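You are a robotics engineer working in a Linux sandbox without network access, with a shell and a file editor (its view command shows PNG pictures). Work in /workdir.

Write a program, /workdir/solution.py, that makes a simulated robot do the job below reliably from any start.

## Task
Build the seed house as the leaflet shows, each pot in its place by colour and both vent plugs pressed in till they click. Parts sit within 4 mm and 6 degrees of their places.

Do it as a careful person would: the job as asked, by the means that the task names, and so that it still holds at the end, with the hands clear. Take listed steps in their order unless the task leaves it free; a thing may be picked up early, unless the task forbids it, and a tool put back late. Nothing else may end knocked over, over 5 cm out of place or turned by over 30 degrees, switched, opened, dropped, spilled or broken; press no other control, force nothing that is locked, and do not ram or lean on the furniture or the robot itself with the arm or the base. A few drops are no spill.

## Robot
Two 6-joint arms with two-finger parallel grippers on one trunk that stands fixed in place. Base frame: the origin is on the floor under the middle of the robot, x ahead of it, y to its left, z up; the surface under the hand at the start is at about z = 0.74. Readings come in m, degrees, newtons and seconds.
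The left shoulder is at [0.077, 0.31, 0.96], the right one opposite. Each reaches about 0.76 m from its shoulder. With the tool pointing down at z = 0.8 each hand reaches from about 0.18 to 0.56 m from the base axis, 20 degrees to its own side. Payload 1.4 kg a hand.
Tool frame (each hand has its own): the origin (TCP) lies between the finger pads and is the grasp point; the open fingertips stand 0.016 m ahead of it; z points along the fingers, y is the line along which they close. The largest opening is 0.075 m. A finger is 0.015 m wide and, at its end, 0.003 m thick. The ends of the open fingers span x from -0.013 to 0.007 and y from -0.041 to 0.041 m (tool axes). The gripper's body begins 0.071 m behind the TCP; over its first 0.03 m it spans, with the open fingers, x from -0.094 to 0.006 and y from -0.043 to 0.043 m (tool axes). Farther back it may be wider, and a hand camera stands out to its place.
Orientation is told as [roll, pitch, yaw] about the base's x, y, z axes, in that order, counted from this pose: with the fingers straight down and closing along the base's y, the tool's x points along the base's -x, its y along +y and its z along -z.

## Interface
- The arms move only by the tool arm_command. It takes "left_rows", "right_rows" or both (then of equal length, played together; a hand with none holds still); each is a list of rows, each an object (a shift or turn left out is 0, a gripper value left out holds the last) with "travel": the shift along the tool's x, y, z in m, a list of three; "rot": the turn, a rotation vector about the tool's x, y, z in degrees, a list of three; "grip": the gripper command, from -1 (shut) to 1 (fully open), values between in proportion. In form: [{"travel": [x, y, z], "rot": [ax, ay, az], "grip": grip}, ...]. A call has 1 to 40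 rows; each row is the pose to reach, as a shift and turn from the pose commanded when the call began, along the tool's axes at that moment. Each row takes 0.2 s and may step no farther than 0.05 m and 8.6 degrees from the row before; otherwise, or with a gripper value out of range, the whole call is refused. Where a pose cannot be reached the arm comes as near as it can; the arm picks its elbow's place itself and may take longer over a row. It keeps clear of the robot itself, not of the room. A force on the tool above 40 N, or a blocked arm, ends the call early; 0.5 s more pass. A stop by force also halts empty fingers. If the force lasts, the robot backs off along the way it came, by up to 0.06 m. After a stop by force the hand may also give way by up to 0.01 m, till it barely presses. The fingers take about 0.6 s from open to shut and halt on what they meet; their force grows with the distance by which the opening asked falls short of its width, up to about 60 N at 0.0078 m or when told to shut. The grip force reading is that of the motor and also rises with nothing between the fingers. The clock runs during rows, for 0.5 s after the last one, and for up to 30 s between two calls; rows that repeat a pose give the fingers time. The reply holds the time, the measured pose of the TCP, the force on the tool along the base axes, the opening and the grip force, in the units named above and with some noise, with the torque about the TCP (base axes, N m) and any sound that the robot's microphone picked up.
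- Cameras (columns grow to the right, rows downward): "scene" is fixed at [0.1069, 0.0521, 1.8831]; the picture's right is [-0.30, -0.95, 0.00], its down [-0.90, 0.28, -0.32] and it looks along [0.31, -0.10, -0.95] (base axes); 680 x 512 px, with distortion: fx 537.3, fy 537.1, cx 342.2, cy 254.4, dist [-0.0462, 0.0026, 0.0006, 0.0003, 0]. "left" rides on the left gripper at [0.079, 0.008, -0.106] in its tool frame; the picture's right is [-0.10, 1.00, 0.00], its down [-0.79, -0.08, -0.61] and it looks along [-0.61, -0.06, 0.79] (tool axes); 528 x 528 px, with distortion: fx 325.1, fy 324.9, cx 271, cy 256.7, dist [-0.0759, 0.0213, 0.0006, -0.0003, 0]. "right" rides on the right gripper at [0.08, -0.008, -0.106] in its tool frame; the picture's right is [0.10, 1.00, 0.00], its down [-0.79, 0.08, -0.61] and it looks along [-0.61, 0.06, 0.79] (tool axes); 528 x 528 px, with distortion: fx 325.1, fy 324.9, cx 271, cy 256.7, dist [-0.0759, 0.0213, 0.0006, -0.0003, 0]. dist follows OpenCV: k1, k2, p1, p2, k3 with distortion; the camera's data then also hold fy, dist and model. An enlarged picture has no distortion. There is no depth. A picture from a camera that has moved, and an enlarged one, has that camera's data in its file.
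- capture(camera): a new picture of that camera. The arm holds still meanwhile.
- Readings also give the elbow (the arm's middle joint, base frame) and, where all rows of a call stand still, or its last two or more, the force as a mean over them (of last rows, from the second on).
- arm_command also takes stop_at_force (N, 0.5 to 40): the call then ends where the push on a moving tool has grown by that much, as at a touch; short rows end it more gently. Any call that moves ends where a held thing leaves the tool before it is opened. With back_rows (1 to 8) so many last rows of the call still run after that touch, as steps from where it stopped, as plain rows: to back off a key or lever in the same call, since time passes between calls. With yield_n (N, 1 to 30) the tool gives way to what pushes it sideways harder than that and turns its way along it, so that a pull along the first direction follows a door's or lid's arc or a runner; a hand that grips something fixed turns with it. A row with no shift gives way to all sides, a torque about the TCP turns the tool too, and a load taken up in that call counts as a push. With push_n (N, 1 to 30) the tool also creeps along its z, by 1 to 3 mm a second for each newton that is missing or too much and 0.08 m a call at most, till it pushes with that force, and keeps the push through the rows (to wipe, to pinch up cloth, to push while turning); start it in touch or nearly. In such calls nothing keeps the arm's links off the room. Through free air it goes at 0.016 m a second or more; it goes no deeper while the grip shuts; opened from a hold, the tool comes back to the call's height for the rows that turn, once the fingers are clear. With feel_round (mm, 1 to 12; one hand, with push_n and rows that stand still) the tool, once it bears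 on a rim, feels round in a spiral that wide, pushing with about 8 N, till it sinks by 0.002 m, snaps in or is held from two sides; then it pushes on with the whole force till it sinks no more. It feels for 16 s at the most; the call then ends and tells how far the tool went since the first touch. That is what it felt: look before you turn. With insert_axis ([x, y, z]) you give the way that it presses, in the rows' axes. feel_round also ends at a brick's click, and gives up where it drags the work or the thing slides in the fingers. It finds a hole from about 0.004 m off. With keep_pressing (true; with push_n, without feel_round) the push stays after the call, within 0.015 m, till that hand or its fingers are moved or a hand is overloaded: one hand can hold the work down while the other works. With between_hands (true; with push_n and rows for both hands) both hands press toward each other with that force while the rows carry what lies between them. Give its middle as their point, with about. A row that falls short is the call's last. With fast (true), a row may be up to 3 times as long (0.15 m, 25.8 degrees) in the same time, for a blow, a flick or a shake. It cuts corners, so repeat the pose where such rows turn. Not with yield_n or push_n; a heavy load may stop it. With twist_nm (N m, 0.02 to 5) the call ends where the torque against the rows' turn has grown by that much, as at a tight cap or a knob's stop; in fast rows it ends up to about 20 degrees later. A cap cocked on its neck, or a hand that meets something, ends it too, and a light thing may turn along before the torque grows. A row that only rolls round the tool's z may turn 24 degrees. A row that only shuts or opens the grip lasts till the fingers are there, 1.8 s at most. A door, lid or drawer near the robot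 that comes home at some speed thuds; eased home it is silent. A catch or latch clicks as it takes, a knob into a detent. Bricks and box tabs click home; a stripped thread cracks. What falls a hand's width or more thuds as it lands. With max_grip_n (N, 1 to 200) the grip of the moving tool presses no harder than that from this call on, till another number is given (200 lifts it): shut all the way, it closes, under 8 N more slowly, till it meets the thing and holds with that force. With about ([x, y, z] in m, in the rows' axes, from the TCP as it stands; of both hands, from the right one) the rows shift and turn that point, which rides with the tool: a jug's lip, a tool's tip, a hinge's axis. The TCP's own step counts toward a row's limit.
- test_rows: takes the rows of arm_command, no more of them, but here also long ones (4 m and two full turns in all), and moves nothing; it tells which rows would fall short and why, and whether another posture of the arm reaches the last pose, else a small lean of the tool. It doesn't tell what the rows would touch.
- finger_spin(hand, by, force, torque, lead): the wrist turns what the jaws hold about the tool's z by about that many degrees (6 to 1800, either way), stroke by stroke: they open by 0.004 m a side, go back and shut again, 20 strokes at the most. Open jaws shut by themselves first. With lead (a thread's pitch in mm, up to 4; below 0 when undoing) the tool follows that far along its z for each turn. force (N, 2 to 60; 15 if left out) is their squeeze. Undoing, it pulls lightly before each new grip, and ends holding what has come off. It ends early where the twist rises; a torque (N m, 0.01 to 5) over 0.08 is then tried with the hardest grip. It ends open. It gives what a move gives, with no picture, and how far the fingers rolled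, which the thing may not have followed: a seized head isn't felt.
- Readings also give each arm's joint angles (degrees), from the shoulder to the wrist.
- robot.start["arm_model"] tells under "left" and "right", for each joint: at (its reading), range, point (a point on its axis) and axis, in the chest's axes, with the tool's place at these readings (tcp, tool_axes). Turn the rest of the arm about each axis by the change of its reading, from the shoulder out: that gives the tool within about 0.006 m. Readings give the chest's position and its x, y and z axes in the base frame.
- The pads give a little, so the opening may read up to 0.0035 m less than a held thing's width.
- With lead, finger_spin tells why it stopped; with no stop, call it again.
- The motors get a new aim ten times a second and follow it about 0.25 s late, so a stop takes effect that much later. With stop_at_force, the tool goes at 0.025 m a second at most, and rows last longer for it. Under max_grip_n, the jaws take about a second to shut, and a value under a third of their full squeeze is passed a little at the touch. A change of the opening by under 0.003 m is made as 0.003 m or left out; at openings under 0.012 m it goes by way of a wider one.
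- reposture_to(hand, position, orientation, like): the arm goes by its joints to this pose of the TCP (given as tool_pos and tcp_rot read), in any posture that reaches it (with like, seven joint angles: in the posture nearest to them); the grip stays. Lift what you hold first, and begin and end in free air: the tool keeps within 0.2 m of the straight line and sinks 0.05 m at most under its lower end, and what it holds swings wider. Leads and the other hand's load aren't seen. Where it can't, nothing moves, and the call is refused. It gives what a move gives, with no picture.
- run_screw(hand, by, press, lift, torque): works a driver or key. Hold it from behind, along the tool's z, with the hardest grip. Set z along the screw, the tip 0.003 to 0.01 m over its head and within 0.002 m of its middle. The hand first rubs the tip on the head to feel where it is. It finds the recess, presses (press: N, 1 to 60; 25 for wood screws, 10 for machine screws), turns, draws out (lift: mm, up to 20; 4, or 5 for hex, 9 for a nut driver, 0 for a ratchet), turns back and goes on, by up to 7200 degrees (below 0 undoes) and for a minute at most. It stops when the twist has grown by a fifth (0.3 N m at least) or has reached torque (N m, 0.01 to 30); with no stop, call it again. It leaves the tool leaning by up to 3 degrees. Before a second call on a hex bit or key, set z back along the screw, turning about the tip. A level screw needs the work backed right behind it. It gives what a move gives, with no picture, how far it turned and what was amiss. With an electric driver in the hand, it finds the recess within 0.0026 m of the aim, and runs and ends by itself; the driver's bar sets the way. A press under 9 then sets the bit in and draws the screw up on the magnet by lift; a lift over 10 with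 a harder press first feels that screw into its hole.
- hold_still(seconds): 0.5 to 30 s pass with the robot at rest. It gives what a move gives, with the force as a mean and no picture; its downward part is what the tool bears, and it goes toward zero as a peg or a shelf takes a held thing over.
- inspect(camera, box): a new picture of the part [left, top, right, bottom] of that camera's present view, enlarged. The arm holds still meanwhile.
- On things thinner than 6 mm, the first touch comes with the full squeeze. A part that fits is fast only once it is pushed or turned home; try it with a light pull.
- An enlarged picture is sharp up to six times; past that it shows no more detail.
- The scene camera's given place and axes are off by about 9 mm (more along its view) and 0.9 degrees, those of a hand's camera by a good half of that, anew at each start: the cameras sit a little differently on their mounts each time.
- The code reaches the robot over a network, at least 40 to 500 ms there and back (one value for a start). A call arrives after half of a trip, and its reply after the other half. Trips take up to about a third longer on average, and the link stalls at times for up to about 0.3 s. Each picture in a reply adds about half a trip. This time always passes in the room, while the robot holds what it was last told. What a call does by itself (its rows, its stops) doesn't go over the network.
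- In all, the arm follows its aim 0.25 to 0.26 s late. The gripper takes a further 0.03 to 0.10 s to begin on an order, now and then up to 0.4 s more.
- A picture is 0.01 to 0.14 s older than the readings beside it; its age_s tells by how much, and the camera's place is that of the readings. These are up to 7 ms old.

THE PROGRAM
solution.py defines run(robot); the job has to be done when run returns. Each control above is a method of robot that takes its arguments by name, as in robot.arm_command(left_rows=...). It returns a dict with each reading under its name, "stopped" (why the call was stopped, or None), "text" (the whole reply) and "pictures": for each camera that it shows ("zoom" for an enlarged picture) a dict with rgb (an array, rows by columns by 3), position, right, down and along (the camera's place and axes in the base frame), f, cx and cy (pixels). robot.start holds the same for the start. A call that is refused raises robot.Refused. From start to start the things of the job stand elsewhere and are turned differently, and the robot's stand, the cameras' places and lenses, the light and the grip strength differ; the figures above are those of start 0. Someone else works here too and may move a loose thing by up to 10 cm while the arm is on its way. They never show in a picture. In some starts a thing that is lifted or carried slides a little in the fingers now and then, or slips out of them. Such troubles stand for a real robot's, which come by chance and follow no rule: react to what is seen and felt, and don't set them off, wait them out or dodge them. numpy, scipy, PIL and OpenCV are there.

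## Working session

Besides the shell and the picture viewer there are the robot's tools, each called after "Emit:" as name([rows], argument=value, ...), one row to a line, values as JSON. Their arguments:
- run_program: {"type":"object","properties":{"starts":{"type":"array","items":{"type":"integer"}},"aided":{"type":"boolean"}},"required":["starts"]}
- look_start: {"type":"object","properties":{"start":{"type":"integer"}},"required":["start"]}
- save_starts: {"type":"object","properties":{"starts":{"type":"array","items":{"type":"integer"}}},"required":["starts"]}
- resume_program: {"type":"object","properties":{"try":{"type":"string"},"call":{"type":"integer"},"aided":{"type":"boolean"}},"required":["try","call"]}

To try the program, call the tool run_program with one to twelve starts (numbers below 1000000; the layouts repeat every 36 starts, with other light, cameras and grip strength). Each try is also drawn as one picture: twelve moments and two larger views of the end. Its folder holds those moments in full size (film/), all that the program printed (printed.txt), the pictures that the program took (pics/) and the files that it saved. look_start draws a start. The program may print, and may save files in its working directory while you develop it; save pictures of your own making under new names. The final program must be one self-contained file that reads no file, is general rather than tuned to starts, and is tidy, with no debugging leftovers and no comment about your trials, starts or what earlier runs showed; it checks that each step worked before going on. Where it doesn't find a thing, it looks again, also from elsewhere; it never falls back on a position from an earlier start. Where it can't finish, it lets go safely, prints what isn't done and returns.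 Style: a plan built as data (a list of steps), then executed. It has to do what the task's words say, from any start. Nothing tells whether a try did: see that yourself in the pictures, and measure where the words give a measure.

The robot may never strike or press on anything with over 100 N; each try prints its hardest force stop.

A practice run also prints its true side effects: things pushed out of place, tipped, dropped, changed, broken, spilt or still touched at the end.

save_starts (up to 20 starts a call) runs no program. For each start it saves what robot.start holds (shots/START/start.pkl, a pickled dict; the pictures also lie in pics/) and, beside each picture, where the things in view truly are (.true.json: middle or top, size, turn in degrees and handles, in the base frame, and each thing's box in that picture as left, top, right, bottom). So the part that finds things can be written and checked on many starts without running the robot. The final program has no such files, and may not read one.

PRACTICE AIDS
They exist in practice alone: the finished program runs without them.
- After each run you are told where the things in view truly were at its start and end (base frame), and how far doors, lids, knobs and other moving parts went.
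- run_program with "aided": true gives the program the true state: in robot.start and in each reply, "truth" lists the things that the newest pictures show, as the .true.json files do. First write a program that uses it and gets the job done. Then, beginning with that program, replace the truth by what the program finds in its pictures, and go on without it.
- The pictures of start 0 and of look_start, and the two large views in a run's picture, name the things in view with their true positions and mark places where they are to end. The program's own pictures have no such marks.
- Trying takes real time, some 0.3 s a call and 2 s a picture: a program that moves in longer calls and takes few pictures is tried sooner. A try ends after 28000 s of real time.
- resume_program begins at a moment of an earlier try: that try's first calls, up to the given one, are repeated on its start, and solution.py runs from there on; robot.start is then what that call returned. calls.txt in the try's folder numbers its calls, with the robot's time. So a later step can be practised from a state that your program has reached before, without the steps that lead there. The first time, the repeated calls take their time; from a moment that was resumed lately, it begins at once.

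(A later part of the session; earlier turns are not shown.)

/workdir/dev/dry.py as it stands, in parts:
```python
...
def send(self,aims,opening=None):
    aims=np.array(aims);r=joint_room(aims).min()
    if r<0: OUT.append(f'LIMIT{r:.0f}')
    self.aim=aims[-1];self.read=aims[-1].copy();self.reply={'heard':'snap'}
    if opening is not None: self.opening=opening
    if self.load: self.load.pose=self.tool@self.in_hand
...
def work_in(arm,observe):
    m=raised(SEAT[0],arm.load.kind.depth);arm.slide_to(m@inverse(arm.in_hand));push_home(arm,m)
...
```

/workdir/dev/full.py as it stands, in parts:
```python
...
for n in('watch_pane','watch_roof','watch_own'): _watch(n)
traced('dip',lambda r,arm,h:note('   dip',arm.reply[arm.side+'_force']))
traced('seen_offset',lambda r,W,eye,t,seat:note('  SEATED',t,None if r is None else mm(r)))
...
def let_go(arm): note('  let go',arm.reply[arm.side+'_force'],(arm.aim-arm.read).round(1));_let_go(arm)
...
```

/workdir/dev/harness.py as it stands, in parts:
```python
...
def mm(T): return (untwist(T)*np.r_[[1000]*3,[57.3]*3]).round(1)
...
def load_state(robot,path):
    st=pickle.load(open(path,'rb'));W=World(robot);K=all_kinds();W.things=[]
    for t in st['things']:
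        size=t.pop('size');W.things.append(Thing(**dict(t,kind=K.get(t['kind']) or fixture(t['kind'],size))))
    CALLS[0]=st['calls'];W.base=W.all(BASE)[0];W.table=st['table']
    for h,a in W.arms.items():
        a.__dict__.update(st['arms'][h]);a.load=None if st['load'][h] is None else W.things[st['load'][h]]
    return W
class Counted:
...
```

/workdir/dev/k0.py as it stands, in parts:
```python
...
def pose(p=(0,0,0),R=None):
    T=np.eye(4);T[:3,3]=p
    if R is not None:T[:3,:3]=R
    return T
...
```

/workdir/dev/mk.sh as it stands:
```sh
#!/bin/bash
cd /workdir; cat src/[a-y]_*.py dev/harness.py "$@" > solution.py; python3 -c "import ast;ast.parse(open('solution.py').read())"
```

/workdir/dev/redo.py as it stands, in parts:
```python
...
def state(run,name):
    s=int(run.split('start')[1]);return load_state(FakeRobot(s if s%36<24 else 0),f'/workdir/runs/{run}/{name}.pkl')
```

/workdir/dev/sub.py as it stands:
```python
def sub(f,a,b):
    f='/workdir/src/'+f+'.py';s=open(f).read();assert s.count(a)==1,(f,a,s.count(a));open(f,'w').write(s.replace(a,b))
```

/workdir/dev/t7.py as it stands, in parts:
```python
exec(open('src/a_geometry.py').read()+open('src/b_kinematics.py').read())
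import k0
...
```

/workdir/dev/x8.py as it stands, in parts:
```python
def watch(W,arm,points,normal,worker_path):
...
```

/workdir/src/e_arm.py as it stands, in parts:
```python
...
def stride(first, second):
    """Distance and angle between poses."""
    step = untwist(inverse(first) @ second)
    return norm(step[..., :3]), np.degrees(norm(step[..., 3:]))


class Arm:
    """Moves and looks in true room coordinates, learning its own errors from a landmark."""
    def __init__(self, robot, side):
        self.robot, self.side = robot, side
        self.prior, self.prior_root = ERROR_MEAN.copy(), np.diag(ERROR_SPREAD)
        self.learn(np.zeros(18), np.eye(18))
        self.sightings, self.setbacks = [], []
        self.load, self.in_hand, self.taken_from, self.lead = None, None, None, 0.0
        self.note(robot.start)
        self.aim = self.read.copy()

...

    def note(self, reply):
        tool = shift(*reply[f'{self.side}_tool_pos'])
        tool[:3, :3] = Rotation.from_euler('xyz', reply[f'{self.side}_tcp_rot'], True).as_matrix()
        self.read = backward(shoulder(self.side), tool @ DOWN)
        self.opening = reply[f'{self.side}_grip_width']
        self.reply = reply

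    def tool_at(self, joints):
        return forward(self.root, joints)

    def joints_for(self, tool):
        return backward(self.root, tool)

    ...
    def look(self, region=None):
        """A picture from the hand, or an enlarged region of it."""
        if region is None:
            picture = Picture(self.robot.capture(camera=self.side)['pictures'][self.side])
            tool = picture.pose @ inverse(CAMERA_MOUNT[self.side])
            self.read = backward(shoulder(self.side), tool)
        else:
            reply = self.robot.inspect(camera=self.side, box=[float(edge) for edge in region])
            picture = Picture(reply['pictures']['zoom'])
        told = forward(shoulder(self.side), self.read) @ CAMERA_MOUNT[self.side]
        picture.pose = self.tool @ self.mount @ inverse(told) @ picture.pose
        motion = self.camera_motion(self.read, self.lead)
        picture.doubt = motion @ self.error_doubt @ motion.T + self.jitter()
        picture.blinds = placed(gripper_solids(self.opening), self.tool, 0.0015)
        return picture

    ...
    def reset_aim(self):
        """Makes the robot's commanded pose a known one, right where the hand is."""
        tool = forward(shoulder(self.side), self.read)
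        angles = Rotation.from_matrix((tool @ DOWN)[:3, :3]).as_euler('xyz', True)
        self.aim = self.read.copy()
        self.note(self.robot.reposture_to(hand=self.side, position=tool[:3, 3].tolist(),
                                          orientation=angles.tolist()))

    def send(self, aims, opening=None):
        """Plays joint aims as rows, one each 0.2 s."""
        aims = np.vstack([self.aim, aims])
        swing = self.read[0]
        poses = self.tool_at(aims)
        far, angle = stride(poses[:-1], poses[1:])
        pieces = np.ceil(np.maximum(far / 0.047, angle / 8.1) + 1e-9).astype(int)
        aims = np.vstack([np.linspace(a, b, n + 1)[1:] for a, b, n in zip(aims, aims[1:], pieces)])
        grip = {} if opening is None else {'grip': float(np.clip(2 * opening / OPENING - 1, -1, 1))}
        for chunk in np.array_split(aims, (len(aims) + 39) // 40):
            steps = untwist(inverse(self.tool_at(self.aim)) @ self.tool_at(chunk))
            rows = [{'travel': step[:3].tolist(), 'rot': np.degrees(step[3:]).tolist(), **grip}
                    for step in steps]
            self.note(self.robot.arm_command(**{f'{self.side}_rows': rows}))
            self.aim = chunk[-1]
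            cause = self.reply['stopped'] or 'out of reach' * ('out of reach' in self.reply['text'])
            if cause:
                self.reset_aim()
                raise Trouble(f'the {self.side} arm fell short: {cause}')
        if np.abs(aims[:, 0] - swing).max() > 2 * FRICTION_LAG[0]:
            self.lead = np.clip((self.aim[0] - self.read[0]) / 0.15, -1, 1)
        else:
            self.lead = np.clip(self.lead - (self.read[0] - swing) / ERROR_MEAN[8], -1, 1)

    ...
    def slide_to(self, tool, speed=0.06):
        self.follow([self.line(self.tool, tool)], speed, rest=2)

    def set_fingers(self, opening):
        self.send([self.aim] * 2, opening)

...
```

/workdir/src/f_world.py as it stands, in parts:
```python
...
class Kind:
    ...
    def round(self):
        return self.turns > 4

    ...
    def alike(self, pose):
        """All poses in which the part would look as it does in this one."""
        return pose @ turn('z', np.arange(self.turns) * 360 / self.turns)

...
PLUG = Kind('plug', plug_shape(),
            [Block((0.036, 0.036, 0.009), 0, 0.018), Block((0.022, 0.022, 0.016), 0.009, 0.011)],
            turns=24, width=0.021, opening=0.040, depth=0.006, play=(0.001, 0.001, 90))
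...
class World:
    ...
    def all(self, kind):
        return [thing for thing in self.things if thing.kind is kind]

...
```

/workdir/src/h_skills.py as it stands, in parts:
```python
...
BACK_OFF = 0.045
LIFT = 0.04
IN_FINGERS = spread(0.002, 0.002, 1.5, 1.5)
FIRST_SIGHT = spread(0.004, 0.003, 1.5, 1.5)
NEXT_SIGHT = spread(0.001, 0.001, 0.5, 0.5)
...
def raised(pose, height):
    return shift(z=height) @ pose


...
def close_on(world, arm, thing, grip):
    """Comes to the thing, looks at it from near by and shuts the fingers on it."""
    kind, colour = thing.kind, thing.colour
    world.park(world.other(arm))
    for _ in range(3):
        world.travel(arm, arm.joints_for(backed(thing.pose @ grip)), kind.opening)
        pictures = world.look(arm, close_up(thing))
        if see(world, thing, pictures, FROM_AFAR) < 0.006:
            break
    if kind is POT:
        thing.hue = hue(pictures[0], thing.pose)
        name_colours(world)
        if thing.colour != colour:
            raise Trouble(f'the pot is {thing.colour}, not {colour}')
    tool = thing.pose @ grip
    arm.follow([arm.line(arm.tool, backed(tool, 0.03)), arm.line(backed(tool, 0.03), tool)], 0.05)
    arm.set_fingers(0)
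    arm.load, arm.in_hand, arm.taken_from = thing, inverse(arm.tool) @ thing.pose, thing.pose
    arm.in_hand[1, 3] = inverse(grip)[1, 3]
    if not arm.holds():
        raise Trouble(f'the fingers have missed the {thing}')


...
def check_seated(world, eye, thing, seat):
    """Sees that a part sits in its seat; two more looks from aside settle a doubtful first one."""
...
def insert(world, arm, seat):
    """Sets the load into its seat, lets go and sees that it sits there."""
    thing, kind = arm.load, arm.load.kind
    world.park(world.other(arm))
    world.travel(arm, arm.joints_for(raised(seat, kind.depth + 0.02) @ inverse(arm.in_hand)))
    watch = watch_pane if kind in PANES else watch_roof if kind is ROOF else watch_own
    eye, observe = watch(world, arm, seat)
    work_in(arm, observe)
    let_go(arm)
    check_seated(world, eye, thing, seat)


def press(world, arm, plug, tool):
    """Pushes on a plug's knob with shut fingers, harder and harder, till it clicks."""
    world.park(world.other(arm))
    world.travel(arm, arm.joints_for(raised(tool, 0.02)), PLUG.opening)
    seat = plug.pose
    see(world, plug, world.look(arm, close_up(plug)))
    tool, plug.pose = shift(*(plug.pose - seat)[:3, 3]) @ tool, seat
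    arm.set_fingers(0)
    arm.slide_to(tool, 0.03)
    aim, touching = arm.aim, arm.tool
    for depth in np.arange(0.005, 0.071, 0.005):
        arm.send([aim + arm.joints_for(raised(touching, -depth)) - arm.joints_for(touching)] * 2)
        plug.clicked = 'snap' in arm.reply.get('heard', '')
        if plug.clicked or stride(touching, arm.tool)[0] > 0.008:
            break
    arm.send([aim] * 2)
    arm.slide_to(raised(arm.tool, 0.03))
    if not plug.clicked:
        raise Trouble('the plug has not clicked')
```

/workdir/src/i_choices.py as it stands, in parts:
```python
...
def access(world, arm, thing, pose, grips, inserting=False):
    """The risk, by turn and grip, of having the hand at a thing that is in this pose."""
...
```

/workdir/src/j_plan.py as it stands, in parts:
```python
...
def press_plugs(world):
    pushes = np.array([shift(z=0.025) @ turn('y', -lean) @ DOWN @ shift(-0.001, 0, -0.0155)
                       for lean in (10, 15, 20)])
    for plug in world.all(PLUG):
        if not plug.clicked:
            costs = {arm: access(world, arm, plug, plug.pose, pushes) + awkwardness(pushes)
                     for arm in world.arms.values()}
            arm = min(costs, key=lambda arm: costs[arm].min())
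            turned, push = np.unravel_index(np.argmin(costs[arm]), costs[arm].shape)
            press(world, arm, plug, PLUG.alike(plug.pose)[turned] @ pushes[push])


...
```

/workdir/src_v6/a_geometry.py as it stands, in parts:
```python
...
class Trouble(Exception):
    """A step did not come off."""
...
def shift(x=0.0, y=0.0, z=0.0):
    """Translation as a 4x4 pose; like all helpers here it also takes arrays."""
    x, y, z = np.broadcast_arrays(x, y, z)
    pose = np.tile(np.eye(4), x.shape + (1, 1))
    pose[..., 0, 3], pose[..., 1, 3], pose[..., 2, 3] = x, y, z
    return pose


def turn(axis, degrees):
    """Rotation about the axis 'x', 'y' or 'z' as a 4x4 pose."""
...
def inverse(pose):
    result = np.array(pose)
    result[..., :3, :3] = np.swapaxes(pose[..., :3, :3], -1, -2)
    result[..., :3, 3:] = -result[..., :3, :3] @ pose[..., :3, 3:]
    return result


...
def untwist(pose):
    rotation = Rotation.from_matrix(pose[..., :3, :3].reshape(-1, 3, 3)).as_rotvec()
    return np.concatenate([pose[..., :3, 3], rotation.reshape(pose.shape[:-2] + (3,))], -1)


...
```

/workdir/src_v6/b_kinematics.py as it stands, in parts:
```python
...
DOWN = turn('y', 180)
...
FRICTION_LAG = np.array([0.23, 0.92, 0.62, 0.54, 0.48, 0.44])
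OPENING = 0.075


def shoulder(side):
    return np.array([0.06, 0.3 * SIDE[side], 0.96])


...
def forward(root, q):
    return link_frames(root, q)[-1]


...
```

```bash
cd /workdir && grep -n "SLIDE\|slid\|TAKE\|STEP" runs/039_start87/trace.txt | cut -c1-150; sed -n '553,580p' runs/039_start87/calls.txt; ls runs/039_start87/pics | tail -22 | tr '\n' ' '; cat dev/show.py; cat dev/redo.py
```

```text
1:   0 STEP learn how the cameras sit cpu 0
4:   4 STEP find the base cpu 1
7:   7 STEP learn the arms' errors cpu 1
21:  34 STEP find the parts cpu 10
53:  54 STEP find the base's front cpu 18
56:  56 STEP set the base within reach cpu 18
57:  56 SLIDE left [0.54 0.06] -5.0 [0.46 0.02] 10.0 lean 15.0
63:  66   slid [ 6.3  2.3  0.   0.  -0.   0.3]
65:  66 STEP set the back row of pots cpu 30
66:  66 TAKE blue pot left cost 0.09 lean 0 [0.4  0.22] -> [0.39 0.04 0.75]
89:  85 TAKE orange pot left cost 0.12 lean 5 [0.49 0.23] -> [0.46 0.05 0.75]
109: 102 TAKE yellow pot left cost 0.15 lean 15 [0.39 0.31] -> [0.52 0.07 0.75]
130: 121 STEP set the front row of pots cpu 38
131: 121 TAKE yellow pot left cost 0.19 lean 25 [0.61 0.31] -> [ 0.4  -0.02  0.75]
151: 139 TAKE blue pot left cost 0.17 lean 15 [0.5 0.3] -> [ 0.47 -0.01  0.75]
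171: 155 TAKE orange pot left cost 0.27 lean 30 [0.64 0.23] -> [0.53 0.   0.75]
192: 172 STEP stand the posts in their sockets cpu 46
193: 172 TAKE post right cost 0.10 lean 35 [ 0.42 -0.35] -> [ 0.58 -0.03  0.75]
213: 193 TAKE post right cost 0.21 lean 50 [ 0.47 -0.36] -> [0.55 0.12 0.75]
276: 301 TAKE post right cost 0.03 lean 10 [ 0.52 -0.36] -> [0.34 0.08 0.75]
306: 348 TAKE post right cost 0.02 lean 15 [ 0.57 -0.37] -> [ 0.37 -0.07  0.75]
327: 365 STEP slide the long panes in cpu 70
328: 365 TAKE long pane right cost 0.07 lean 25 [ 0.47 -0.24] -> [ 0.47 -0.05  0.77]
353: 391 TAKE long pane right cost 0.24 lean 40 [ 0.46 -0.2 ] -> [0.45 0.1  0.77]
379: 417 STEP slide the short panes in cpu 82
380: 417 TAKE short pane right cost 0.07 lean 20 [ 0.45 -0.17] -> [0.36 0.   0.77]
405: 442 TAKE short pane left cost 1.41 lean 55 [ 0.44 -0.13] -> [0.56 0.04 0.77]
431: 472 STEP put the roof on cpu 95
432: 472 TAKE roof left cost 0.49 lean 25 [0.58 0.52] -> [0.46 0.02 0.86]
453: 501 STEP set the plugs in the vents cpu 99
454: 501 TAKE plug left cost 0.50 lean 50 [0.71 0.15] -> [0.53 0.04 0.87]
475: 530 TAKE plug left cost 0.50 lean 50 [0.71 0.31] -> [0.39 0.01 0.87]
496: 553 STEP press the plugs till they click cpu 110
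553 912.8 s inspect
554 918.2 s arm_command
555 923.2 s arm_command
556 923.3 s capture
557 923.5 s inspect
558 925.5 s arm_command
559 927.7 s arm_command
560 928.7 s arm_command
561 929.7 s arm_command
562 930.7 s arm_command
563 931.7 s arm_command
564 932.7 s arm_command
565 933.7 s arm_command
566 934.7 s arm_command
567 935.7 s arm_command
568 937.7 s arm_command
569 942.8 s arm_command
570 948.2 s arm_command
571 948.3 s capture
572 948.4 s inspect
573 950.3 s arm_command
574 953.7 s arm_command
575 954.7 s arm_command
576 955.7 s arm_command
577 957.9 s arm_command
578 959.0 s hold_still
579 960.1 s hold_still
580 961.8 s arm_command
645_zoom.json 645_zoom.png 654_left.json 654_left.png 655_zoom.json 655_zoom.png 664_left.json 664_left.png 665_zoom.json 665_zoom.png 675_left.json 675_left.png 676_zoom.json 676_zoom.png 686_left.json 686_left.png 687_zoom.json 687_zoom.png 697_left.json 697_left.png 698_zoom.json 698_zoom.png exec(open('/workdir/dev/lib.py').read())
def loadfits(run):
    f=open(run+'/fits.pkl','rb');out=[]
    while True:
        try: out.append(pickle.load(f))
        except EOFError: return out
def pics_of(e):
    ps=[]
    for d in e['pics']:
        p=Picture.__new__(Picture);p.__dict__.update(d);p.rgb=cv2.imdecode(d['rgb'],1);p.maps={};ps.append(p)
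    return ps
KN={v.name:v for v in list(globals().values()) if isinstance(v,Kind)}
def shape_of(e): return Shape(**e['shape']) if e['shape'] else KN[e['kind']].shape
if __name__=='__main__':
    F=loadfits(sys.argv[1]);ims=[]
    for a in sys.argv[2:]:
        crop=a.endswith('c');raw=a.endswith('r');i=int(a.rstrip('cr'));e=F[i];sh=shape_of(e)
        for p in pics_of(e):
            p.blinds=p.blinds+e['blinds']
            im=draw(p,[] if raw else [(sh,e['guess'],(0,160,255)),(sh,e['fit'],(255,0,255))],2)
            if crop:
                u=p.project(apply(e['fit'],sh.edges[:,:3]))*2;c=(u.min(0)+u.max(0))/2;h=int(min(np.ptp(u,axis=0).max()*.8+30,528));im=cv2.getRectSubPix(im,(2*h,2*h),tuple(np.clip(c,h,1056-h)))
            im=cv2.resize(im,(528,528),interpolation=cv2.INTER_AREA);cv2.putText(im,f"{i} {e['kind']} {e['agreement']:.2f}",(5,20),0,.6,(255,255,0),2);ims.append(im)
    save(ims,'a',3)
__name__='x'
exec(open('/workdir/dev/dry.py').read())
exec(open('/workdir/dev/harness.py').read().replace('def note(*a)','def note0(*a)').replace("def fit_pose(","def fit_pose0(")+"\ndef note(*a): pass")
def state(run,name):
    s=int(run.split('start')[1]);return load_state(FakeRobot(s if s%36<24 else 0),f'/workdir/runs/{run}/{name}.pkl')
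```

View /workdir/runs/039_start87/film.png

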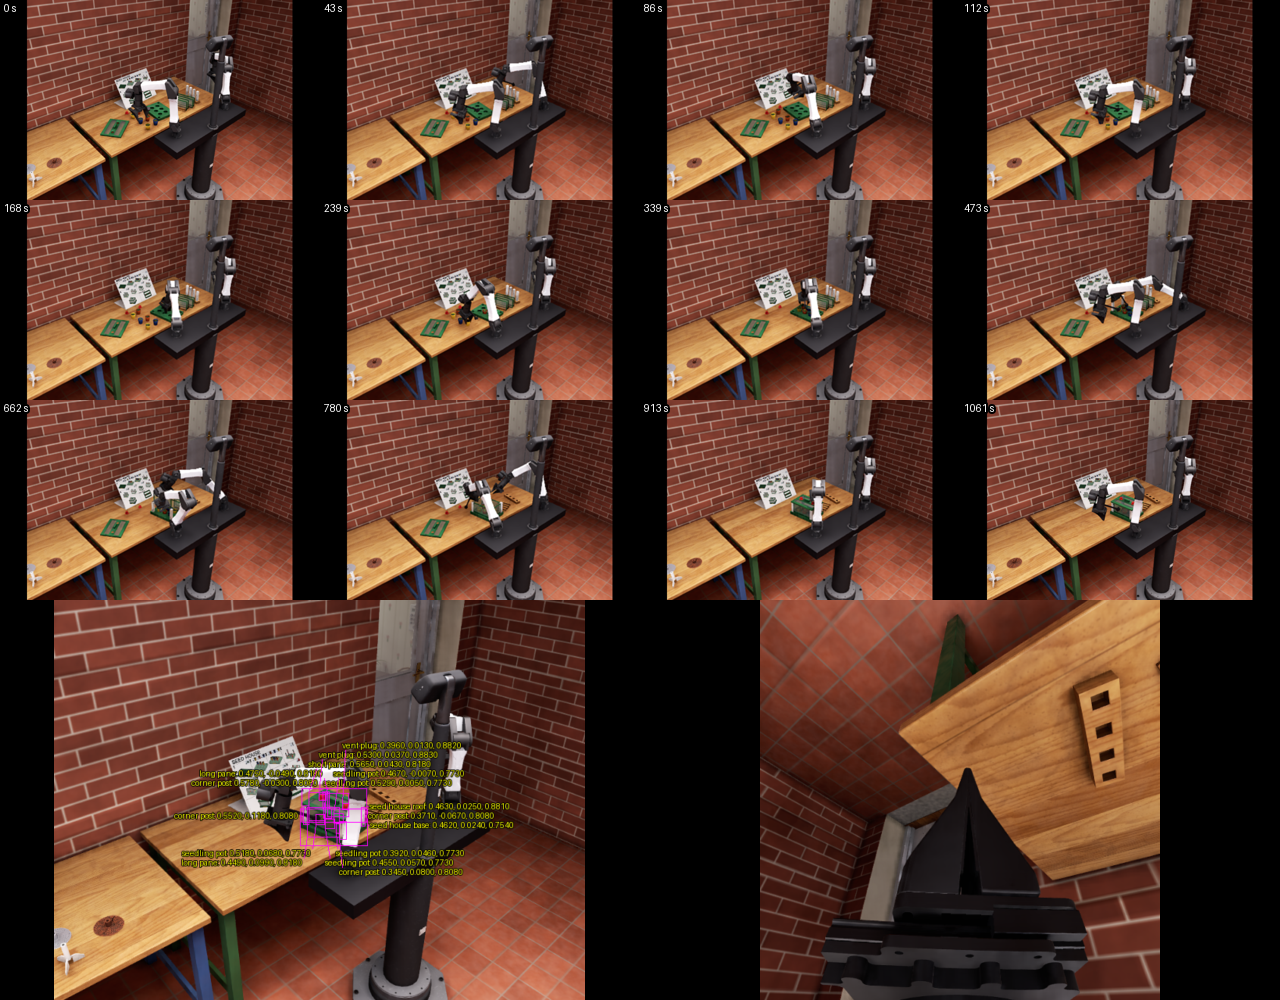

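```bash
cd /workdir && cat > dev/t50.py <<'E'
exec(open('/workdir/dev/redo.py').read())
W=state('039_start87','s553')
leans=np.arange(0,46,5)
pushes = np.array([shift(z=0.025) @ turn('y', -lean) @ DOWN @ shift(-0.001, 0, -0.0155) for lean in leans])
for p in W.all(PLUG):
    for a in W.arms.values():
        c=access(W,a,p,p.pose,pushes);print(p.pose[:3,3],a.side,c.min(0),c.argmin(0))
        for i in (2,4,6,8):
            print('    ',leans[i],a.joints_for(PLUG.alike(p.pose)[c[:,i].argmin()]@pushes[i]).round())
E
python3 dev/t50.py; python3 - <<'E'
import glob,re
for d in sorted(glob.glob('/workdir/runs/03[349]_*')):
    try: t=open(d+'/trace.txt').read()
    except: continue
    if 'STEP press' not in t: continue
    L=t[t.index('STEP press'):].split('\n');out=[];n=0
    for l in L[1:]:
        if 'fit plug' in l:n=int(l.split()[0])
        if 'snap' in l: out.append((int(l.split()[0])-n-2)*5)
        if 'TROUBLE' in l: out.append('T%d'%((int(l.split()[0])-n-4)*5))
    print(d[-11:],out,'early snaps',t[:t.index('STEP press')].count('snap'),set(re.findall(r"heard: ([^']*)",t)))
E
```

```text
[0.39 0.01 0.87] left [0.65 5.31 0.09 0.01 0.01 0.01 0.01 0.01 0.01 0.01] [16 19  0  0  0  0  0  0  0  0]
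     10 [-40.  41.  65.  65.   1.  -5.]
     20 [-40.  29.  83.  47.   2.  -5.]
     30 [-41.  21.  99.  31.   3.  -5.]
     40 [-41.  13. 113.  14.   4.  -5.]
[0.39 0.01 0.87] right [0.29 0.49 0.03 0.01 0.01 0.01 0.01 0.01 0.01 0.01] [22 11  5  5  5  5  5  5  5  5]
     10 [45. 41. 63. 67. -1.  5.]
     20 [45. 30. 82. 49. -2.  5.]
     30 [46. 20. 98. 32. -3.  5.]
     40 [ 46.  13. 112.  15.  -4.   5.]
[0.53 0.04 0.87] left [ inf  inf  inf  inf  inf 0.05 0.01 0.01 0.01 0.01] [ 0  0  0  0  0 23 23  0  0  0]
     10 [-29.  70.  -9.  87.   2.  -9.]
     20 [-29.  61.  28.  71.   3.  -9.]
     30 [-28.  43.  64.  43.  -3.   6.]
     40 [-31.  34.  84.  23.   7.  -8.]
[0.53 0.04 0.87] right [ inf  inf  inf  inf  inf  inf 0.04 0.01 0.01 0.01] [0 0 0 0 0 0 4 4 4 3]
     10 [ 36.  70. -21.  91.  -8.  55.]
     20 [ 39.  69.  -8.  87. -17.  57.]
     30 [37. 50. 51. 49.  2. -3.]
     40 [37. 38. 75. 27.  2. -3.]
/033_start0 [40, 20] early snaps 0 {'snap'}
034_start37 [15, 'T-20', 45] early snaps 0 {'snap'}
034_start43 [35, 20] early snaps 0 {'snap'}
034_start45 [20, 10] early snaps 0 {'snap'}
034_start47 [40, 15] early snaps 0 {'snap'}
034_start55 [10, 'T-20', 20] early snaps 0 {'snap'}
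034_start56 [25, 20] early snaps 0 {'snap'}
034_start58 [20, 40] early snaps 0 {'snap'}
034_start60 [15, 15] early snaps 0 {'snap'}
034_start63 [20, 15] early snaps 0 {'snap'}
034_start65 [45, 15] early snaps 0 {'snap'}
034_start67 [45, 20] early snaps 0 {'snap'}
39_start101 [15, 55] early snaps 0 {'snap'}
39_start103 [40, 25] early snaps 0 {'snap'}
039_start48 [30, 30] early snaps 0 {'snap'}
039_start61 [15, 30] early snaps 0 {'snap'}
039_start66 [20, 20] early snaps 0 {'snap'}
039_start68 [20, 20] early snaps 0 {'snap'}
039_start79 [40, 35] early snaps 0 {'snap'}
039_start83 [25, 20] early snaps 0 {'snap'}
039_start87 [35, 'T5', 'T5', 'T5', 'T5', 'T5', 'T10', 'T10', 'T5'] early snaps 0 {'snap'}
039_start91 ['T40', 'T40', 'T45', 'T70', 'T50', 'T15', 'T70', 'T40'] early snaps 1 {'snap'}
039_start92 [20, 25] early snaps 0 {'snap'}
039_start94 [20, 20] early snaps 0 {'snap'}
```

```bash
cd /workdir && python3 - <<'E'
exec(open('dev/sub.py').read())
sub('e_arm','''        self.sightings, self.setbacks = [], []
''','''        self.sightings, self.setbacks, self.clicks = [], [], 0
''')
sub('e_arm','''    def note(self, reply):
        tool =''','''    def ask(self, control, **arguments):
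        """Calls a control of the robot and listens for a click."""
        reply = getattr(self.robot, control)(**arguments)
        self.clicks += 'snap' in reply.get('heard', '')
        return reply

    def note(self, reply):
        tool =''')
sub('e_arm','''        self.reply = reply
''','''        self.force = np.array(reply[f'{self.side}_force'])
''')
sub('e_arm',"self.robot.capture(camera=self.side)","self.ask('capture', camera=self.side)")
sub('e_arm',"self.robot.inspect(camera=self.side, ","self.ask('inspect', camera=self.side, ")
sub('e_arm','''        self.note(self.robot.reposture_to(hand=self.side, position=tool[:3, 3].tolist(),
                                          orientation=angles.tolist()))''','''        self.note(self.ask('reposture_to', hand=self.side, position=tool[:3, 3].tolist(),
                           orientation=angles.tolist()))''')
sub('e_arm','''            self.note(self.robot.arm_command(**{f'{self.side}_rows': rows}))
            self.aim = chunk[-1]
            cause = self.reply['stopped'] or 'out of reach' * ('out of reach' in self.reply['text'])
            if cause:
                self.reset_aim()
                raise Trouble(f'the {self.side} arm fell short: {cause}')
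''','''            reply = self.ask('arm_command', **{f'{self.side}_rows': rows})
            self.note(reply)
            self.aim = chunk[-1]
            if reply['stopped'] or 'out of reach' in reply['text']:
                self.reset_aim()
                cause = reply['stopped'] or 'out of reach'
                raise Trouble(f'the {self.side} arm fell short: {cause}')
''')
sub('h_skills','''    eye, observe = watch(world, arm, seat)
    work_in(arm, observe)
    let_go(arm)
    check_seated(world, eye, thing, seat)
''','''    eye, observe = watch(world, arm, seat)
    clicks = arm.clicks
    work_in(arm, observe)
    let_go(arm)
    thing.clicked = arm.clicks > clicks
    check_seated(world, eye, thing, seat)
''')
sub('h_skills','''    """Pushes on a plug's knob with shut fingers, harder and harder, till it clicks."""
''','''    """Pushes on a plug's knob with shut fingers, harder and harder, till it clicks.

    A plug that bears more than any push fit needs has gone home earlier.
    """
''')
sub('h_skills','''    aim, touching = arm.aim, arm.tool
    for depth in np.arange(0.005, 0.071, 0.005):
        arm.send([aim + arm.joints_for(raised(touching, -depth)) - arm.joints_for(touching)] * 2)
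        plug.clicked = 'snap' in arm.reply.get('heard', '')
        if plug.clicked or stride(touching, arm.tool)[0] > 0.008:
            break
''','''    aim, touching = arm.aim, arm.tool
    for depth in np.arange(0.005, 0.121, 0.005):
        arm.send([aim + arm.joints_for(raised(touching, -depth)) - arm.joints_for(touching)] * 2)
        slid = stride(touching, arm.tool)[0] > 0.008
        plug.clicked = arm.clicks > clicks or not slid and arm.force[2] > FIRMEST_PUSH
        if plug.clicked or slid:
            break
''')
sub('h_skills','''    arm.set_fingers(0)
    arm.slide_to(tool, 0.03)
''','''    clicks = arm.clicks
    arm.set_fingers(0)
    arm.slide_to(tool, 0.03)
''')
sub('h_skills','''LIFT = 0.04
''','''LIFT = 0.04
FIRMEST_PUSH = 33
''')
sub('j_plan','for lean in (10, 15, 20)])','for lean in range(10, 46, 5)])')
sub('j_plan','''            turned, push = np.unravel_index''','''            if not np.isfinite(costs[arm].min()):
                raise Trouble('no hand reaches the plug')
            turned, push = np.unravel_index''')
E
sed -i "s/arm.reply\[arm.side+'_force'\]/arm.force/" dev/full.py; sed -i "s/self.reply={'heard':'snap'}/self.clicks+=1/" dev/dry.py; grep -n "reply" src/*.py dev/full.py | grep -v e_arm
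cat > dev/t51.py <<'E'
def run(robot):
    W=load_state(Counted(robot),'/workdir/runs/039_start87/s553.pkl')
    plug=max(W.all(PLUG),key=lambda p:p.pose[0,3]);arm=W.arms[SIDE_]
    push=shift(z=0.025) @ turn('y', -LEAN) @ DOWN @ shift(-X0, 0, -0.0155)
    c=access(W,arm,plug,plug.pose,push[None])[:,0];tool=PLUG.alike(plug.pose)[c.argmin()]@push
    s=Arm.send
    def send(a,aims,opening=None):
        s(a,aims,opening);print(a.force,mm(inverse(tool)@a.tool),(a.aim-a.read).round(1),a.clicks)
    Arm.send=send
    try: press(W,arm,plug,tool)
    except Trouble as t: print(t)
E
echo "SIDE_,LEAN,X0='left',30,0.001" > dev/p.py; dev/mk.sh dev/p.py dev/t51.py
```

```text
(no output)
```

Emit:
resume_program(try="039_start87", call=553)

```text
start 87: the program ran to its end; ended at 930 s after 14 calls; force stops 0; side effects: none; picture: runs/040_start87/film.png
truly, at the start (base frame, m): seed house base middle [0.536, 0.06, 0.754], turned -5.0 degrees; seedling pot middle [0.401, 0.215, 0.763], turned -71.0 degrees; seedling pot middle [0.638, 0.223, 0.763], turned -67.0 degrees; seedling pot middle [0.393, 0.309, 0.763], turned -14.0 degrees; seedling pot middle [0.61, 0.305, 0.763], turned 57.0 degrees; seedling pot middle [0.504, 0.302, 0.763], turned 96.0 degrees; seedling pot middle [0.495, 0.23, 0.763], turned 173.0 degrees; corner post middle [0.522, -0.361, 0.808], turned -96.0 degrees; corner post middle [0.574, -0.367, 0.808], turned -96.0 degrees; corner post middle [0.47, -0.355, 0.808], turned -96.0 degrees; corner post middle [0.419, -0.349, 0.808], turned -96.0 degrees; long pane middle [0.473, -0.232, 0.796], turned 19.0 degrees; long pane middle [0.461, -0.198, 0.796], turned 19.0 degrees; short pane middle [0.449, -0.164, 0.796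], turned 19.0 degrees; short pane middle [0.438, -0.13, 0.796], turned 19.0 degrees; seed house roof middle [0.585, 0.515, 0.758], turned -52.0 degrees
truly, at the end (base frame, m): seed house base middle [0.462, 0.024, 0.754], turned 10.0 degrees; seedling pot middle [0.392, 0.046, 0.773], turned -106.0 degrees; seedling pot middle [0.529, 0.005, 0.773], turned -102.0 degrees; seedling pot middle [0.518, 0.068, 0.773], turned -19.0 degrees; seedling pot middle [0.467, -0.007, 0.773], turned 62.0 degrees; seedling pot middle [0.455, 0.057, 0.773], turned -161.0 degrees; corner post middle [0.345, 0.08, 0.809], turned 10.0 degrees; corner post middle [0.372, -0.067, 0.808], turned -80.0 degrees; corner post middle [0.552, 0.117, 0.808], turned -80.0 degrees; corner post middle [0.579, -0.031, 0.808], turned -80.0 degrees; long pane middle [0.476, -0.049, 0.818], turned 10.0 degrees; long pane middle [0.449, 0.099, 0.818], turned 10.0 degrees; short pane middle [0.358, 0.006, 0.818], turned 100.0 degrees; short pane middle [0.565, 0.042, 0.818], turned -80.0 degrees; seed house roof middle [0.462, 0.025, 0.881], turned -170.0 degrees; vent plug middle [0.529, 0.037, 0.882], turned 63.0 degrees
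[-7.4  3.4 -2.1] [-11.6  -1.4 -17.6  -0.   -0.1   0.2] [ 0.4  0.7 -0.1  0.4 -0.6  0.4] 0
[-6.6  3.2 -1.6] [-11.7  -1.2 -16.8  -0.1  -0.    0.1] [ 0.5  0.5  0.2  0.2 -0.7  0.5] 0
[ 2.7 -2.1  4.4] [-4.9  0.5 -1.9  0.1 -0.5  0.2] [ 0.4  1.   1.  -0.4 -0.4  0.3] 0
[ 2.8 -3.3  6.4] [-4.9  0.5 -1.4  0.1 -0.5  0.2] [ 0.4  1.   2.  -1.4 -0.4  0.3] 0
[ 2.3 -2.9  7.3] [-5.2  0.5 -1.   0.1 -1.   0.3] [ 0.4  1.5  2.  -1.5 -0.3  0.4] 0
[ 5.7 -4.3 10.2] [-5.6  0.5 -0.5  0.1 -1.2  0.2] [ 0.4  1.7  2.8 -2.2 -0.3  0.4] 0
[ 4.2 -3.  13. ] [-5.7  0.2 -0.2  0.2 -1.5  0.3] [ 0.4  2.1  3.  -2.6 -0.2  0.4] 0
[ 0.  -1.2 11.2] [-5.5  0.   0.1  0.2 -2.2  0.4] [ 0.4  3.   2.3 -2.1 -0.1  0.3] 0
[ 2.6 -1.9 13.8] [-5.9  0.1  0.6  0.2 -2.3  0.4] [ 0.4  3.1  3.2 -3.  -0.1  0.3] 0
[-0.6 -0.8 12.7] [-5.  -0.5  1.5  0.3 -2.6  0.3] [ 0.4  3.7  2.9 -3.   0.1  0.4] 1
[-7.5  2.5  0.7] [-2.9 -0.5 -1.7  0.5 -0.5  0.2] [ 0.3  1.5 -0.1  0.2  0.   0.4] 1
[-6.3  3.8 -2.5] [-18.1  -0.5 -27.4   0.5  -0.5   0.2] [ 0.2  0.7 -0.2  0.3  0.1  0.3] 1
```

```bash
cd /workdir && echo "SIDE_,LEAN,X0='right',45,0.001" > dev/p.py; dev/mk.sh dev/p.py dev/t51.py
```

```text
(no output)
```

Emit:
resume_program(try="039_start87", call=553)

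```text
start 87: the program ran to its end; ended at 934 s after 11 calls; force stops 0; side effects: none; picture: runs/041_start87/film.png
truly, at the start (base frame, m): seed house base middle [0.536, 0.06, 0.754], turned -5.0 degrees; seedling pot middle [0.401, 0.215, 0.763], turned -71.0 degrees; seedling pot middle [0.638, 0.223, 0.763], turned -67.0 degrees; seedling pot middle [0.393, 0.309, 0.763], turned -14.0 degrees; seedling pot middle [0.61, 0.305, 0.763], turned 57.0 degrees; seedling pot middle [0.504, 0.302, 0.763], turned 96.0 degrees; seedling pot middle [0.495, 0.23, 0.763], turned 173.0 degrees; corner post middle [0.522, -0.361, 0.808], turned -96.0 degrees; corner post middle [0.574, -0.367, 0.808], turned -96.0 degrees; corner post middle [0.47, -0.355, 0.808], turned -96.0 degrees; corner post middle [0.419, -0.349, 0.808], turned -96.0 degrees; long pane middle [0.473, -0.232, 0.796], turned 19.0 degrees; long pane middle [0.461, -0.198, 0.796], turned 19.0 degrees; short pane middle [0.449, -0.164, 0.796], turned 19.0 degrees; short pane middle [0.438, -0.13, 0.796], turned 19.0 degrees; seed house roof middle [0.585, 0.515, 0.758], turned -52.0 degrees
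truly, at the end (base frame, m): seed house base middle [0.462, 0.024, 0.754], turned 10.0 degrees; seedling pot middle [0.392, 0.046, 0.773], turned -106.0 degrees; seedling pot middle [0.529, 0.005, 0.773], turned -102.0 degrees; seedling pot middle [0.518, 0.068, 0.773], turned -19.0 degrees; seedling pot middle [0.403, -0.018, 0.773], turned 7.0 degrees; seedling pot middle [0.467, -0.007, 0.773], turned 62.0 degrees; seedling pot middle [0.455, 0.057, 0.773], turned -161.0 degrees; corner post middle [0.345, 0.08, 0.808], turned 10.0 degrees; corner post middle [0.371, -0.068, 0.808], turned -80.0 degrees; corner post middle [0.551, 0.118, 0.808], turned -80.0 degrees; corner post middle [0.578, -0.03, 0.808], turned -80.0 degrees; long pane middle [0.475, -0.049, 0.818], turned 10.0 degrees; long pane middle [0.449, 0.099, 0.818], turned 10.0 degrees; short pane middle [0.358, 0.006, 0.818], turned 100.0 degrees; short pane middle [0.565, 0.043, 0.818], turned -80.0 degrees; seed house roof middle [0.463, 0.025, 0.881], turned -170.0 degrees
[ 1.3  0.4 -2.2] [-13.2 503.1 -96.6  -7.2  32.5 -13. ] [ 0.2 -0.5 -0.6  0.5 -0.5  0.3] 0
[1.  0.8 3.1] [-11.5   1.1 -13.5   0.1   0.3   0.3] [ 0.1  0.9  0.3 -0.5 -0.3  0. ] 0
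[0.2 0.7 2.6] [-11.3   0.8 -13.3   0.2   0.3   0.3] [ 0.1  0.9  0.2 -0.4 -0.3 -0. ] 0
[-0.3  1.   3.7] [-4.8 -0.3  0.3 -0.3 -0.4  0.2] [-0.2  1.1  0.8 -0.4  0.2 -0.5] 0
[-0.9  0.8  4.2] [-7.1  0.2  3.1 -0.4 -1.4  0.4] [-0.1  1.2  1.1  0.2  0.3 -0.5] 0
[0.5 0.6 3.8] [-9.   0.7  5.5 -0.5 -2.4  0.6] [-0.1  1.4  1.4  0.7  0.3 -0.5] 0
[ 0.4 -0.1  4.8] [-10.8   1.1   8.1  -0.7  -3.4   0.8] [-0.1  1.6  1.5  1.5  0.3 -0.5] 0
[-2.8 -1.7  0.9] [-10.4   0.7   6.1  -0.6  -2.8   0.6] [-0.1  0.8 -0.1  3.2  0.2 -0.5] 0
[-0.8 -0.2 -3.2] [-29.8   0.6 -13.2  -0.7  -2.6   0.3] [ 0.1 -1.1 -0.8  0.9  0.1 -0.1] 0
the plug has not clicked
```

```bash
cd /workdir && cat > dev/t52.py <<'E'
def run(robot):
    W=load_state(Counted(robot),'/workdir/runs/039_start87/s553.pkl')
    plug=max(W.all(PLUG),key=lambda p:p.pose[0,3]);arm=W.arms[SIDE_]
    push=shift(z=0.025) @ turn('y', -LEAN) @ DOWN @ shift(-X0, 0, -0.0155)
    c=access(W,arm,plug,plug.pose,push[None])[:,0];tool=PLUG.alike(plug.pose)[c.argmin()]@push
    n=Arm.note;D=[]
    def note_(a,r):
        n(a,r);a.W=np.r_[r[a.side+'_force'],r[a.side+'_wrist_torque']]
    Arm.note=note_
    s=Arm.send
    def send(a,aims,opening=None):
        s(a,aims,opening);T=forward(shoulder(a.side),a.read);T2=forward(shoulder(a.side),a.read+1e-3*np.eye(6))
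        J=np.c_[T2[:,:3,3]-T[:3,3],untwist(T2@inverse(T))[:,3:]]/np.radians(1e-3)
        D.append(np.r_[a.aim-a.read,J@a.W]);print((a.aim-a.read).round(1),(J@a.W).round(2),a.force,mm(inverse(tool)@a.tool)[:3],a.clicks)
    Arm.send=send
    try: press(W,arm,plug,tool)
    except Trouble as t: print(t)
    D=np.array(D)
    for j in range(6): print(j,np.polyfit(D[:,j],D[:,6+j],1),np.corrcoef(D[:,j],D[:,6+j])[0,1].round(2))
E
echo "SIDE_,LEAN,X0='right',30,0.001" > dev/p.py; dev/mk.sh dev/p.py dev/t52.py
```

```text
(no output)
```

Emit:
resume_program(try="039_start87", call=553)

```text
start 87: the program ran to its end; ended at 938 s after 16 calls; force stops 0; side effects: none; picture: runs/042_start87/film.png
truly, at the start (base frame, m): seed house base middle [0.536, 0.06, 0.754], turned -5.0 degrees; seedling pot middle [0.401, 0.215, 0.763], turned -71.0 degrees; seedling pot middle [0.638, 0.223, 0.763], turned -67.0 degrees; seedling pot middle [0.393, 0.309, 0.763], turned -14.0 degrees; seedling pot middle [0.61, 0.305, 0.763], turned 57.0 degrees; seedling pot middle [0.504, 0.302, 0.763], turned 96.0 degrees; seedling pot middle [0.495, 0.23, 0.763], turned 173.0 degrees; corner post middle [0.522, -0.361, 0.808], turned -96.0 degrees; corner post middle [0.574, -0.367, 0.808], turned -96.0 degrees; corner post middle [0.47, -0.355, 0.808], turned -96.0 degrees; corner post middle [0.419, -0.349, 0.808], turned -96.0 degrees; long pane middle [0.473, -0.232, 0.796], turned 19.0 degrees; long pane middle [0.461, -0.198, 0.796], turned 19.0 degrees; short pane middle [0.449, -0.164, 0.796], turned 19.0 degrees; short pane middle [0.438, -0.13, 0.796], turned 19.0 degrees; seed house roof middle [0.585, 0.515, 0.758], turned -52.0 degrees
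truly, at the end (base frame, m): seed house base middle [0.462, 0.024, 0.754], turned 10.0 degrees; seedling pot middle [0.392, 0.046, 0.773], turned -106.0 degrees; seedling pot middle [0.529, 0.005, 0.773], turned -102.0 degrees; seedling pot middle [0.518, 0.068, 0.773], turned -19.0 degrees; seedling pot middle [0.403, -0.018, 0.773], turned 7.0 degrees; seedling pot middle [0.467, -0.006, 0.773], turned 62.0 degrees; seedling pot middle [0.455, 0.057, 0.773], turned -161.0 degrees; corner post middle [0.345, 0.08, 0.809], turned 10.0 degrees; corner post middle [0.372, -0.067, 0.809], turned -80.0 degrees; corner post middle [0.552, 0.118, 0.808], turned -80.0 degrees; corner post middle [0.579, -0.03, 0.808], turned -80.0 degrees; long pane middle [0.476, -0.049, 0.818], turned 10.0 degrees; long pane middle [0.449, 0.099, 0.818], turned 10.0 degrees; short pane middle [0.359, 0.007, 0.818], turned 100.0 degrees; short pane middle [0.565, 0.044, 0.818], turned -80.0 degrees; seed house roof middle [0.464, 0.025, 0.881], turned -170.0 degrees
[ 0.3 -0.3 -0.8  0.6 -0.6  0.3] [-0.14  0.53  0.41 -0.25 -0.05 -0.09] [ 1.1 -0.2 -2.6] [-98.5 504.  -30.3] 0
[ 0.   1.1 -0.7  0.   0.3 -0.5] [0.04 1.47 2.42 2.12 0.02 0.09] [-6.8 -5.  -2.4] [-13.    3.9 -17.8] 0
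[-0.   0.9 -0.5 -0.1  0.3 -0.5] [-0.27  1.98  2.91  2.43 -0.07  0.04] [-7.3 -6.1 -3.3] [-12.8   3.7 -17.1] 0
[-0.2  0.7  1.3 -0.7 -0.5 -0. ] [ 0.24 -2.   -1.79 -0.93  0.06 -0.01] [2.4 2.3 3.7] [-5.1  0.5 -0.2] 0
[-0.2  0.6  2.4 -1.4 -0.5 -0. ] [ 0.42 -4.64 -4.58 -2.75  0.1  -0.02] [7.1 6.2 8. ] [-6.4  0.3  0.6] 0
[-0.2  1.4  1.9 -1.1 -0.4 -0.1] [ 0.27 -5.24 -4.64 -2.41  0.06  0.01] [5.7 4.9 9.3] [-5.9  0.1  1. ] 0
[-0.2  1.6  2.5 -1.6 -0.4 -0.1] [ 0.75 -6.13 -5.41 -2.78  0.15 -0.02] [ 6.1  6.2 10.9] [-5.8  0.1  1.7] 0
[-0.2  2.   2.6 -1.9 -0.4 -0.1] [ 0.27 -6.36 -5.38 -2.56  0.02 -0.02] [ 5.8  5.  11.5] [-5.6  0.2  2.2] 0
[-0.2  2.8  2.1 -1.7 -0.5 -0.1] [ 0.3  -6.27 -4.53 -1.62  0.04 -0.03] [ 2.2  2.3 11.6] [-5.2  0.3  2.4] 0
[-0.2  3.   2.7 -2.3 -0.5 -0.2] [ 0.52 -7.19 -5.67 -2.38  0.13 -0.01] [ 4.4  4.4 13.2] [-5.3  0.3  3. ] 0
[-0.3  3.7  2.3 -2.1 -0.4 -0.1] [ 0.7  -7.06 -4.85 -1.52  0.16  0.02] [ 0.9  2.2 13.2] [-5.2  0.2  3.4] 0
[-0.3  3.8  2.9 -2.6 -0.4 -0.1] [ 0.14 -8.09 -5.87 -2.12 -0.05 -0.01] [ 2.9  2.6 14.9] [-5.3  0.2  4.7] 1
[-0.2  1.1  0.   0.5 -0.5 -0.1] [0.51 1.12 2.75 2.61 0.17 0.05] [-9.5 -6.1 -1.3] [-4.9  0.4  1.4] 1
[-0.1  0.6 -0.   0.3 -0.5 -0.1] [0.53 1.97 2.95 2.64 0.17 0.03] [-9.1 -5.8 -3.6] [-20.9   0.3 -24.4] 1
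0 [-1.28  0.12] -0.67
1 [-2.45  0.72] -0.77
2 [-2.49  1.11] -0.95
3 [1.61 0.92] 0.82
4 [-0.12  0.02] -0.4
5 [-0.19 -0.02] -0.81
```

```bash
cd /workdir && python3 - <<'E'
exec(open('dev/sub.py').read())
sub('h_skills','''    for depth in np.arange(0.005, 0.121, 0.005):
        arm.send([aim + arm.joints_for(raised(touching, -depth)) - arm.joints_for(touching)] * 2)
        slid = stride(touching, arm.tool)[0] > 0.008
        plug.clicked = arm.clicks > clicks or not slid and arm.force[2] > FIRMEST_PUSH
''','''    levers = np.degrees(touching[2, 3] - arm.tool_at(arm.joints + np.eye(6))[:, 2, 3])
    for force in range(2, FIRMEST_PUSH + 1, 2):
        arm.send([aim + np.degrees(force * levers / STIFFNESS)] * 2)
        slid = stride(touching, arm.tool)[0] > 0.01
        borne = max(force, arm.force[2]) >= FIRMEST_PUSH
        plug.clicked = arm.clicks > clicks or (borne and not slid)
''')
sub('h_skills','FIRMEST_PUSH = 33','FIRMEST_PUSH = 32')
sub('b_kinematics','''OPENING = 0.075
''','''STIFFNESS = np.array([80, 80, 80, 10, 10, 10])  # N m per radian
OPENING = 0.075
''')
E
cat >> dev/t51.py <<'E'
    plug.clicked=False;print('again')
    try: press(W,arm,plug,tool)
    except Trouble as t: print(t)
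    print(plug.clicked)
E
echo "SIDE_,LEAN,X0='right',45,0.001" > dev/p.py; dev/mk.sh dev/p.py dev/t51.py
```

```text
(no output)
```

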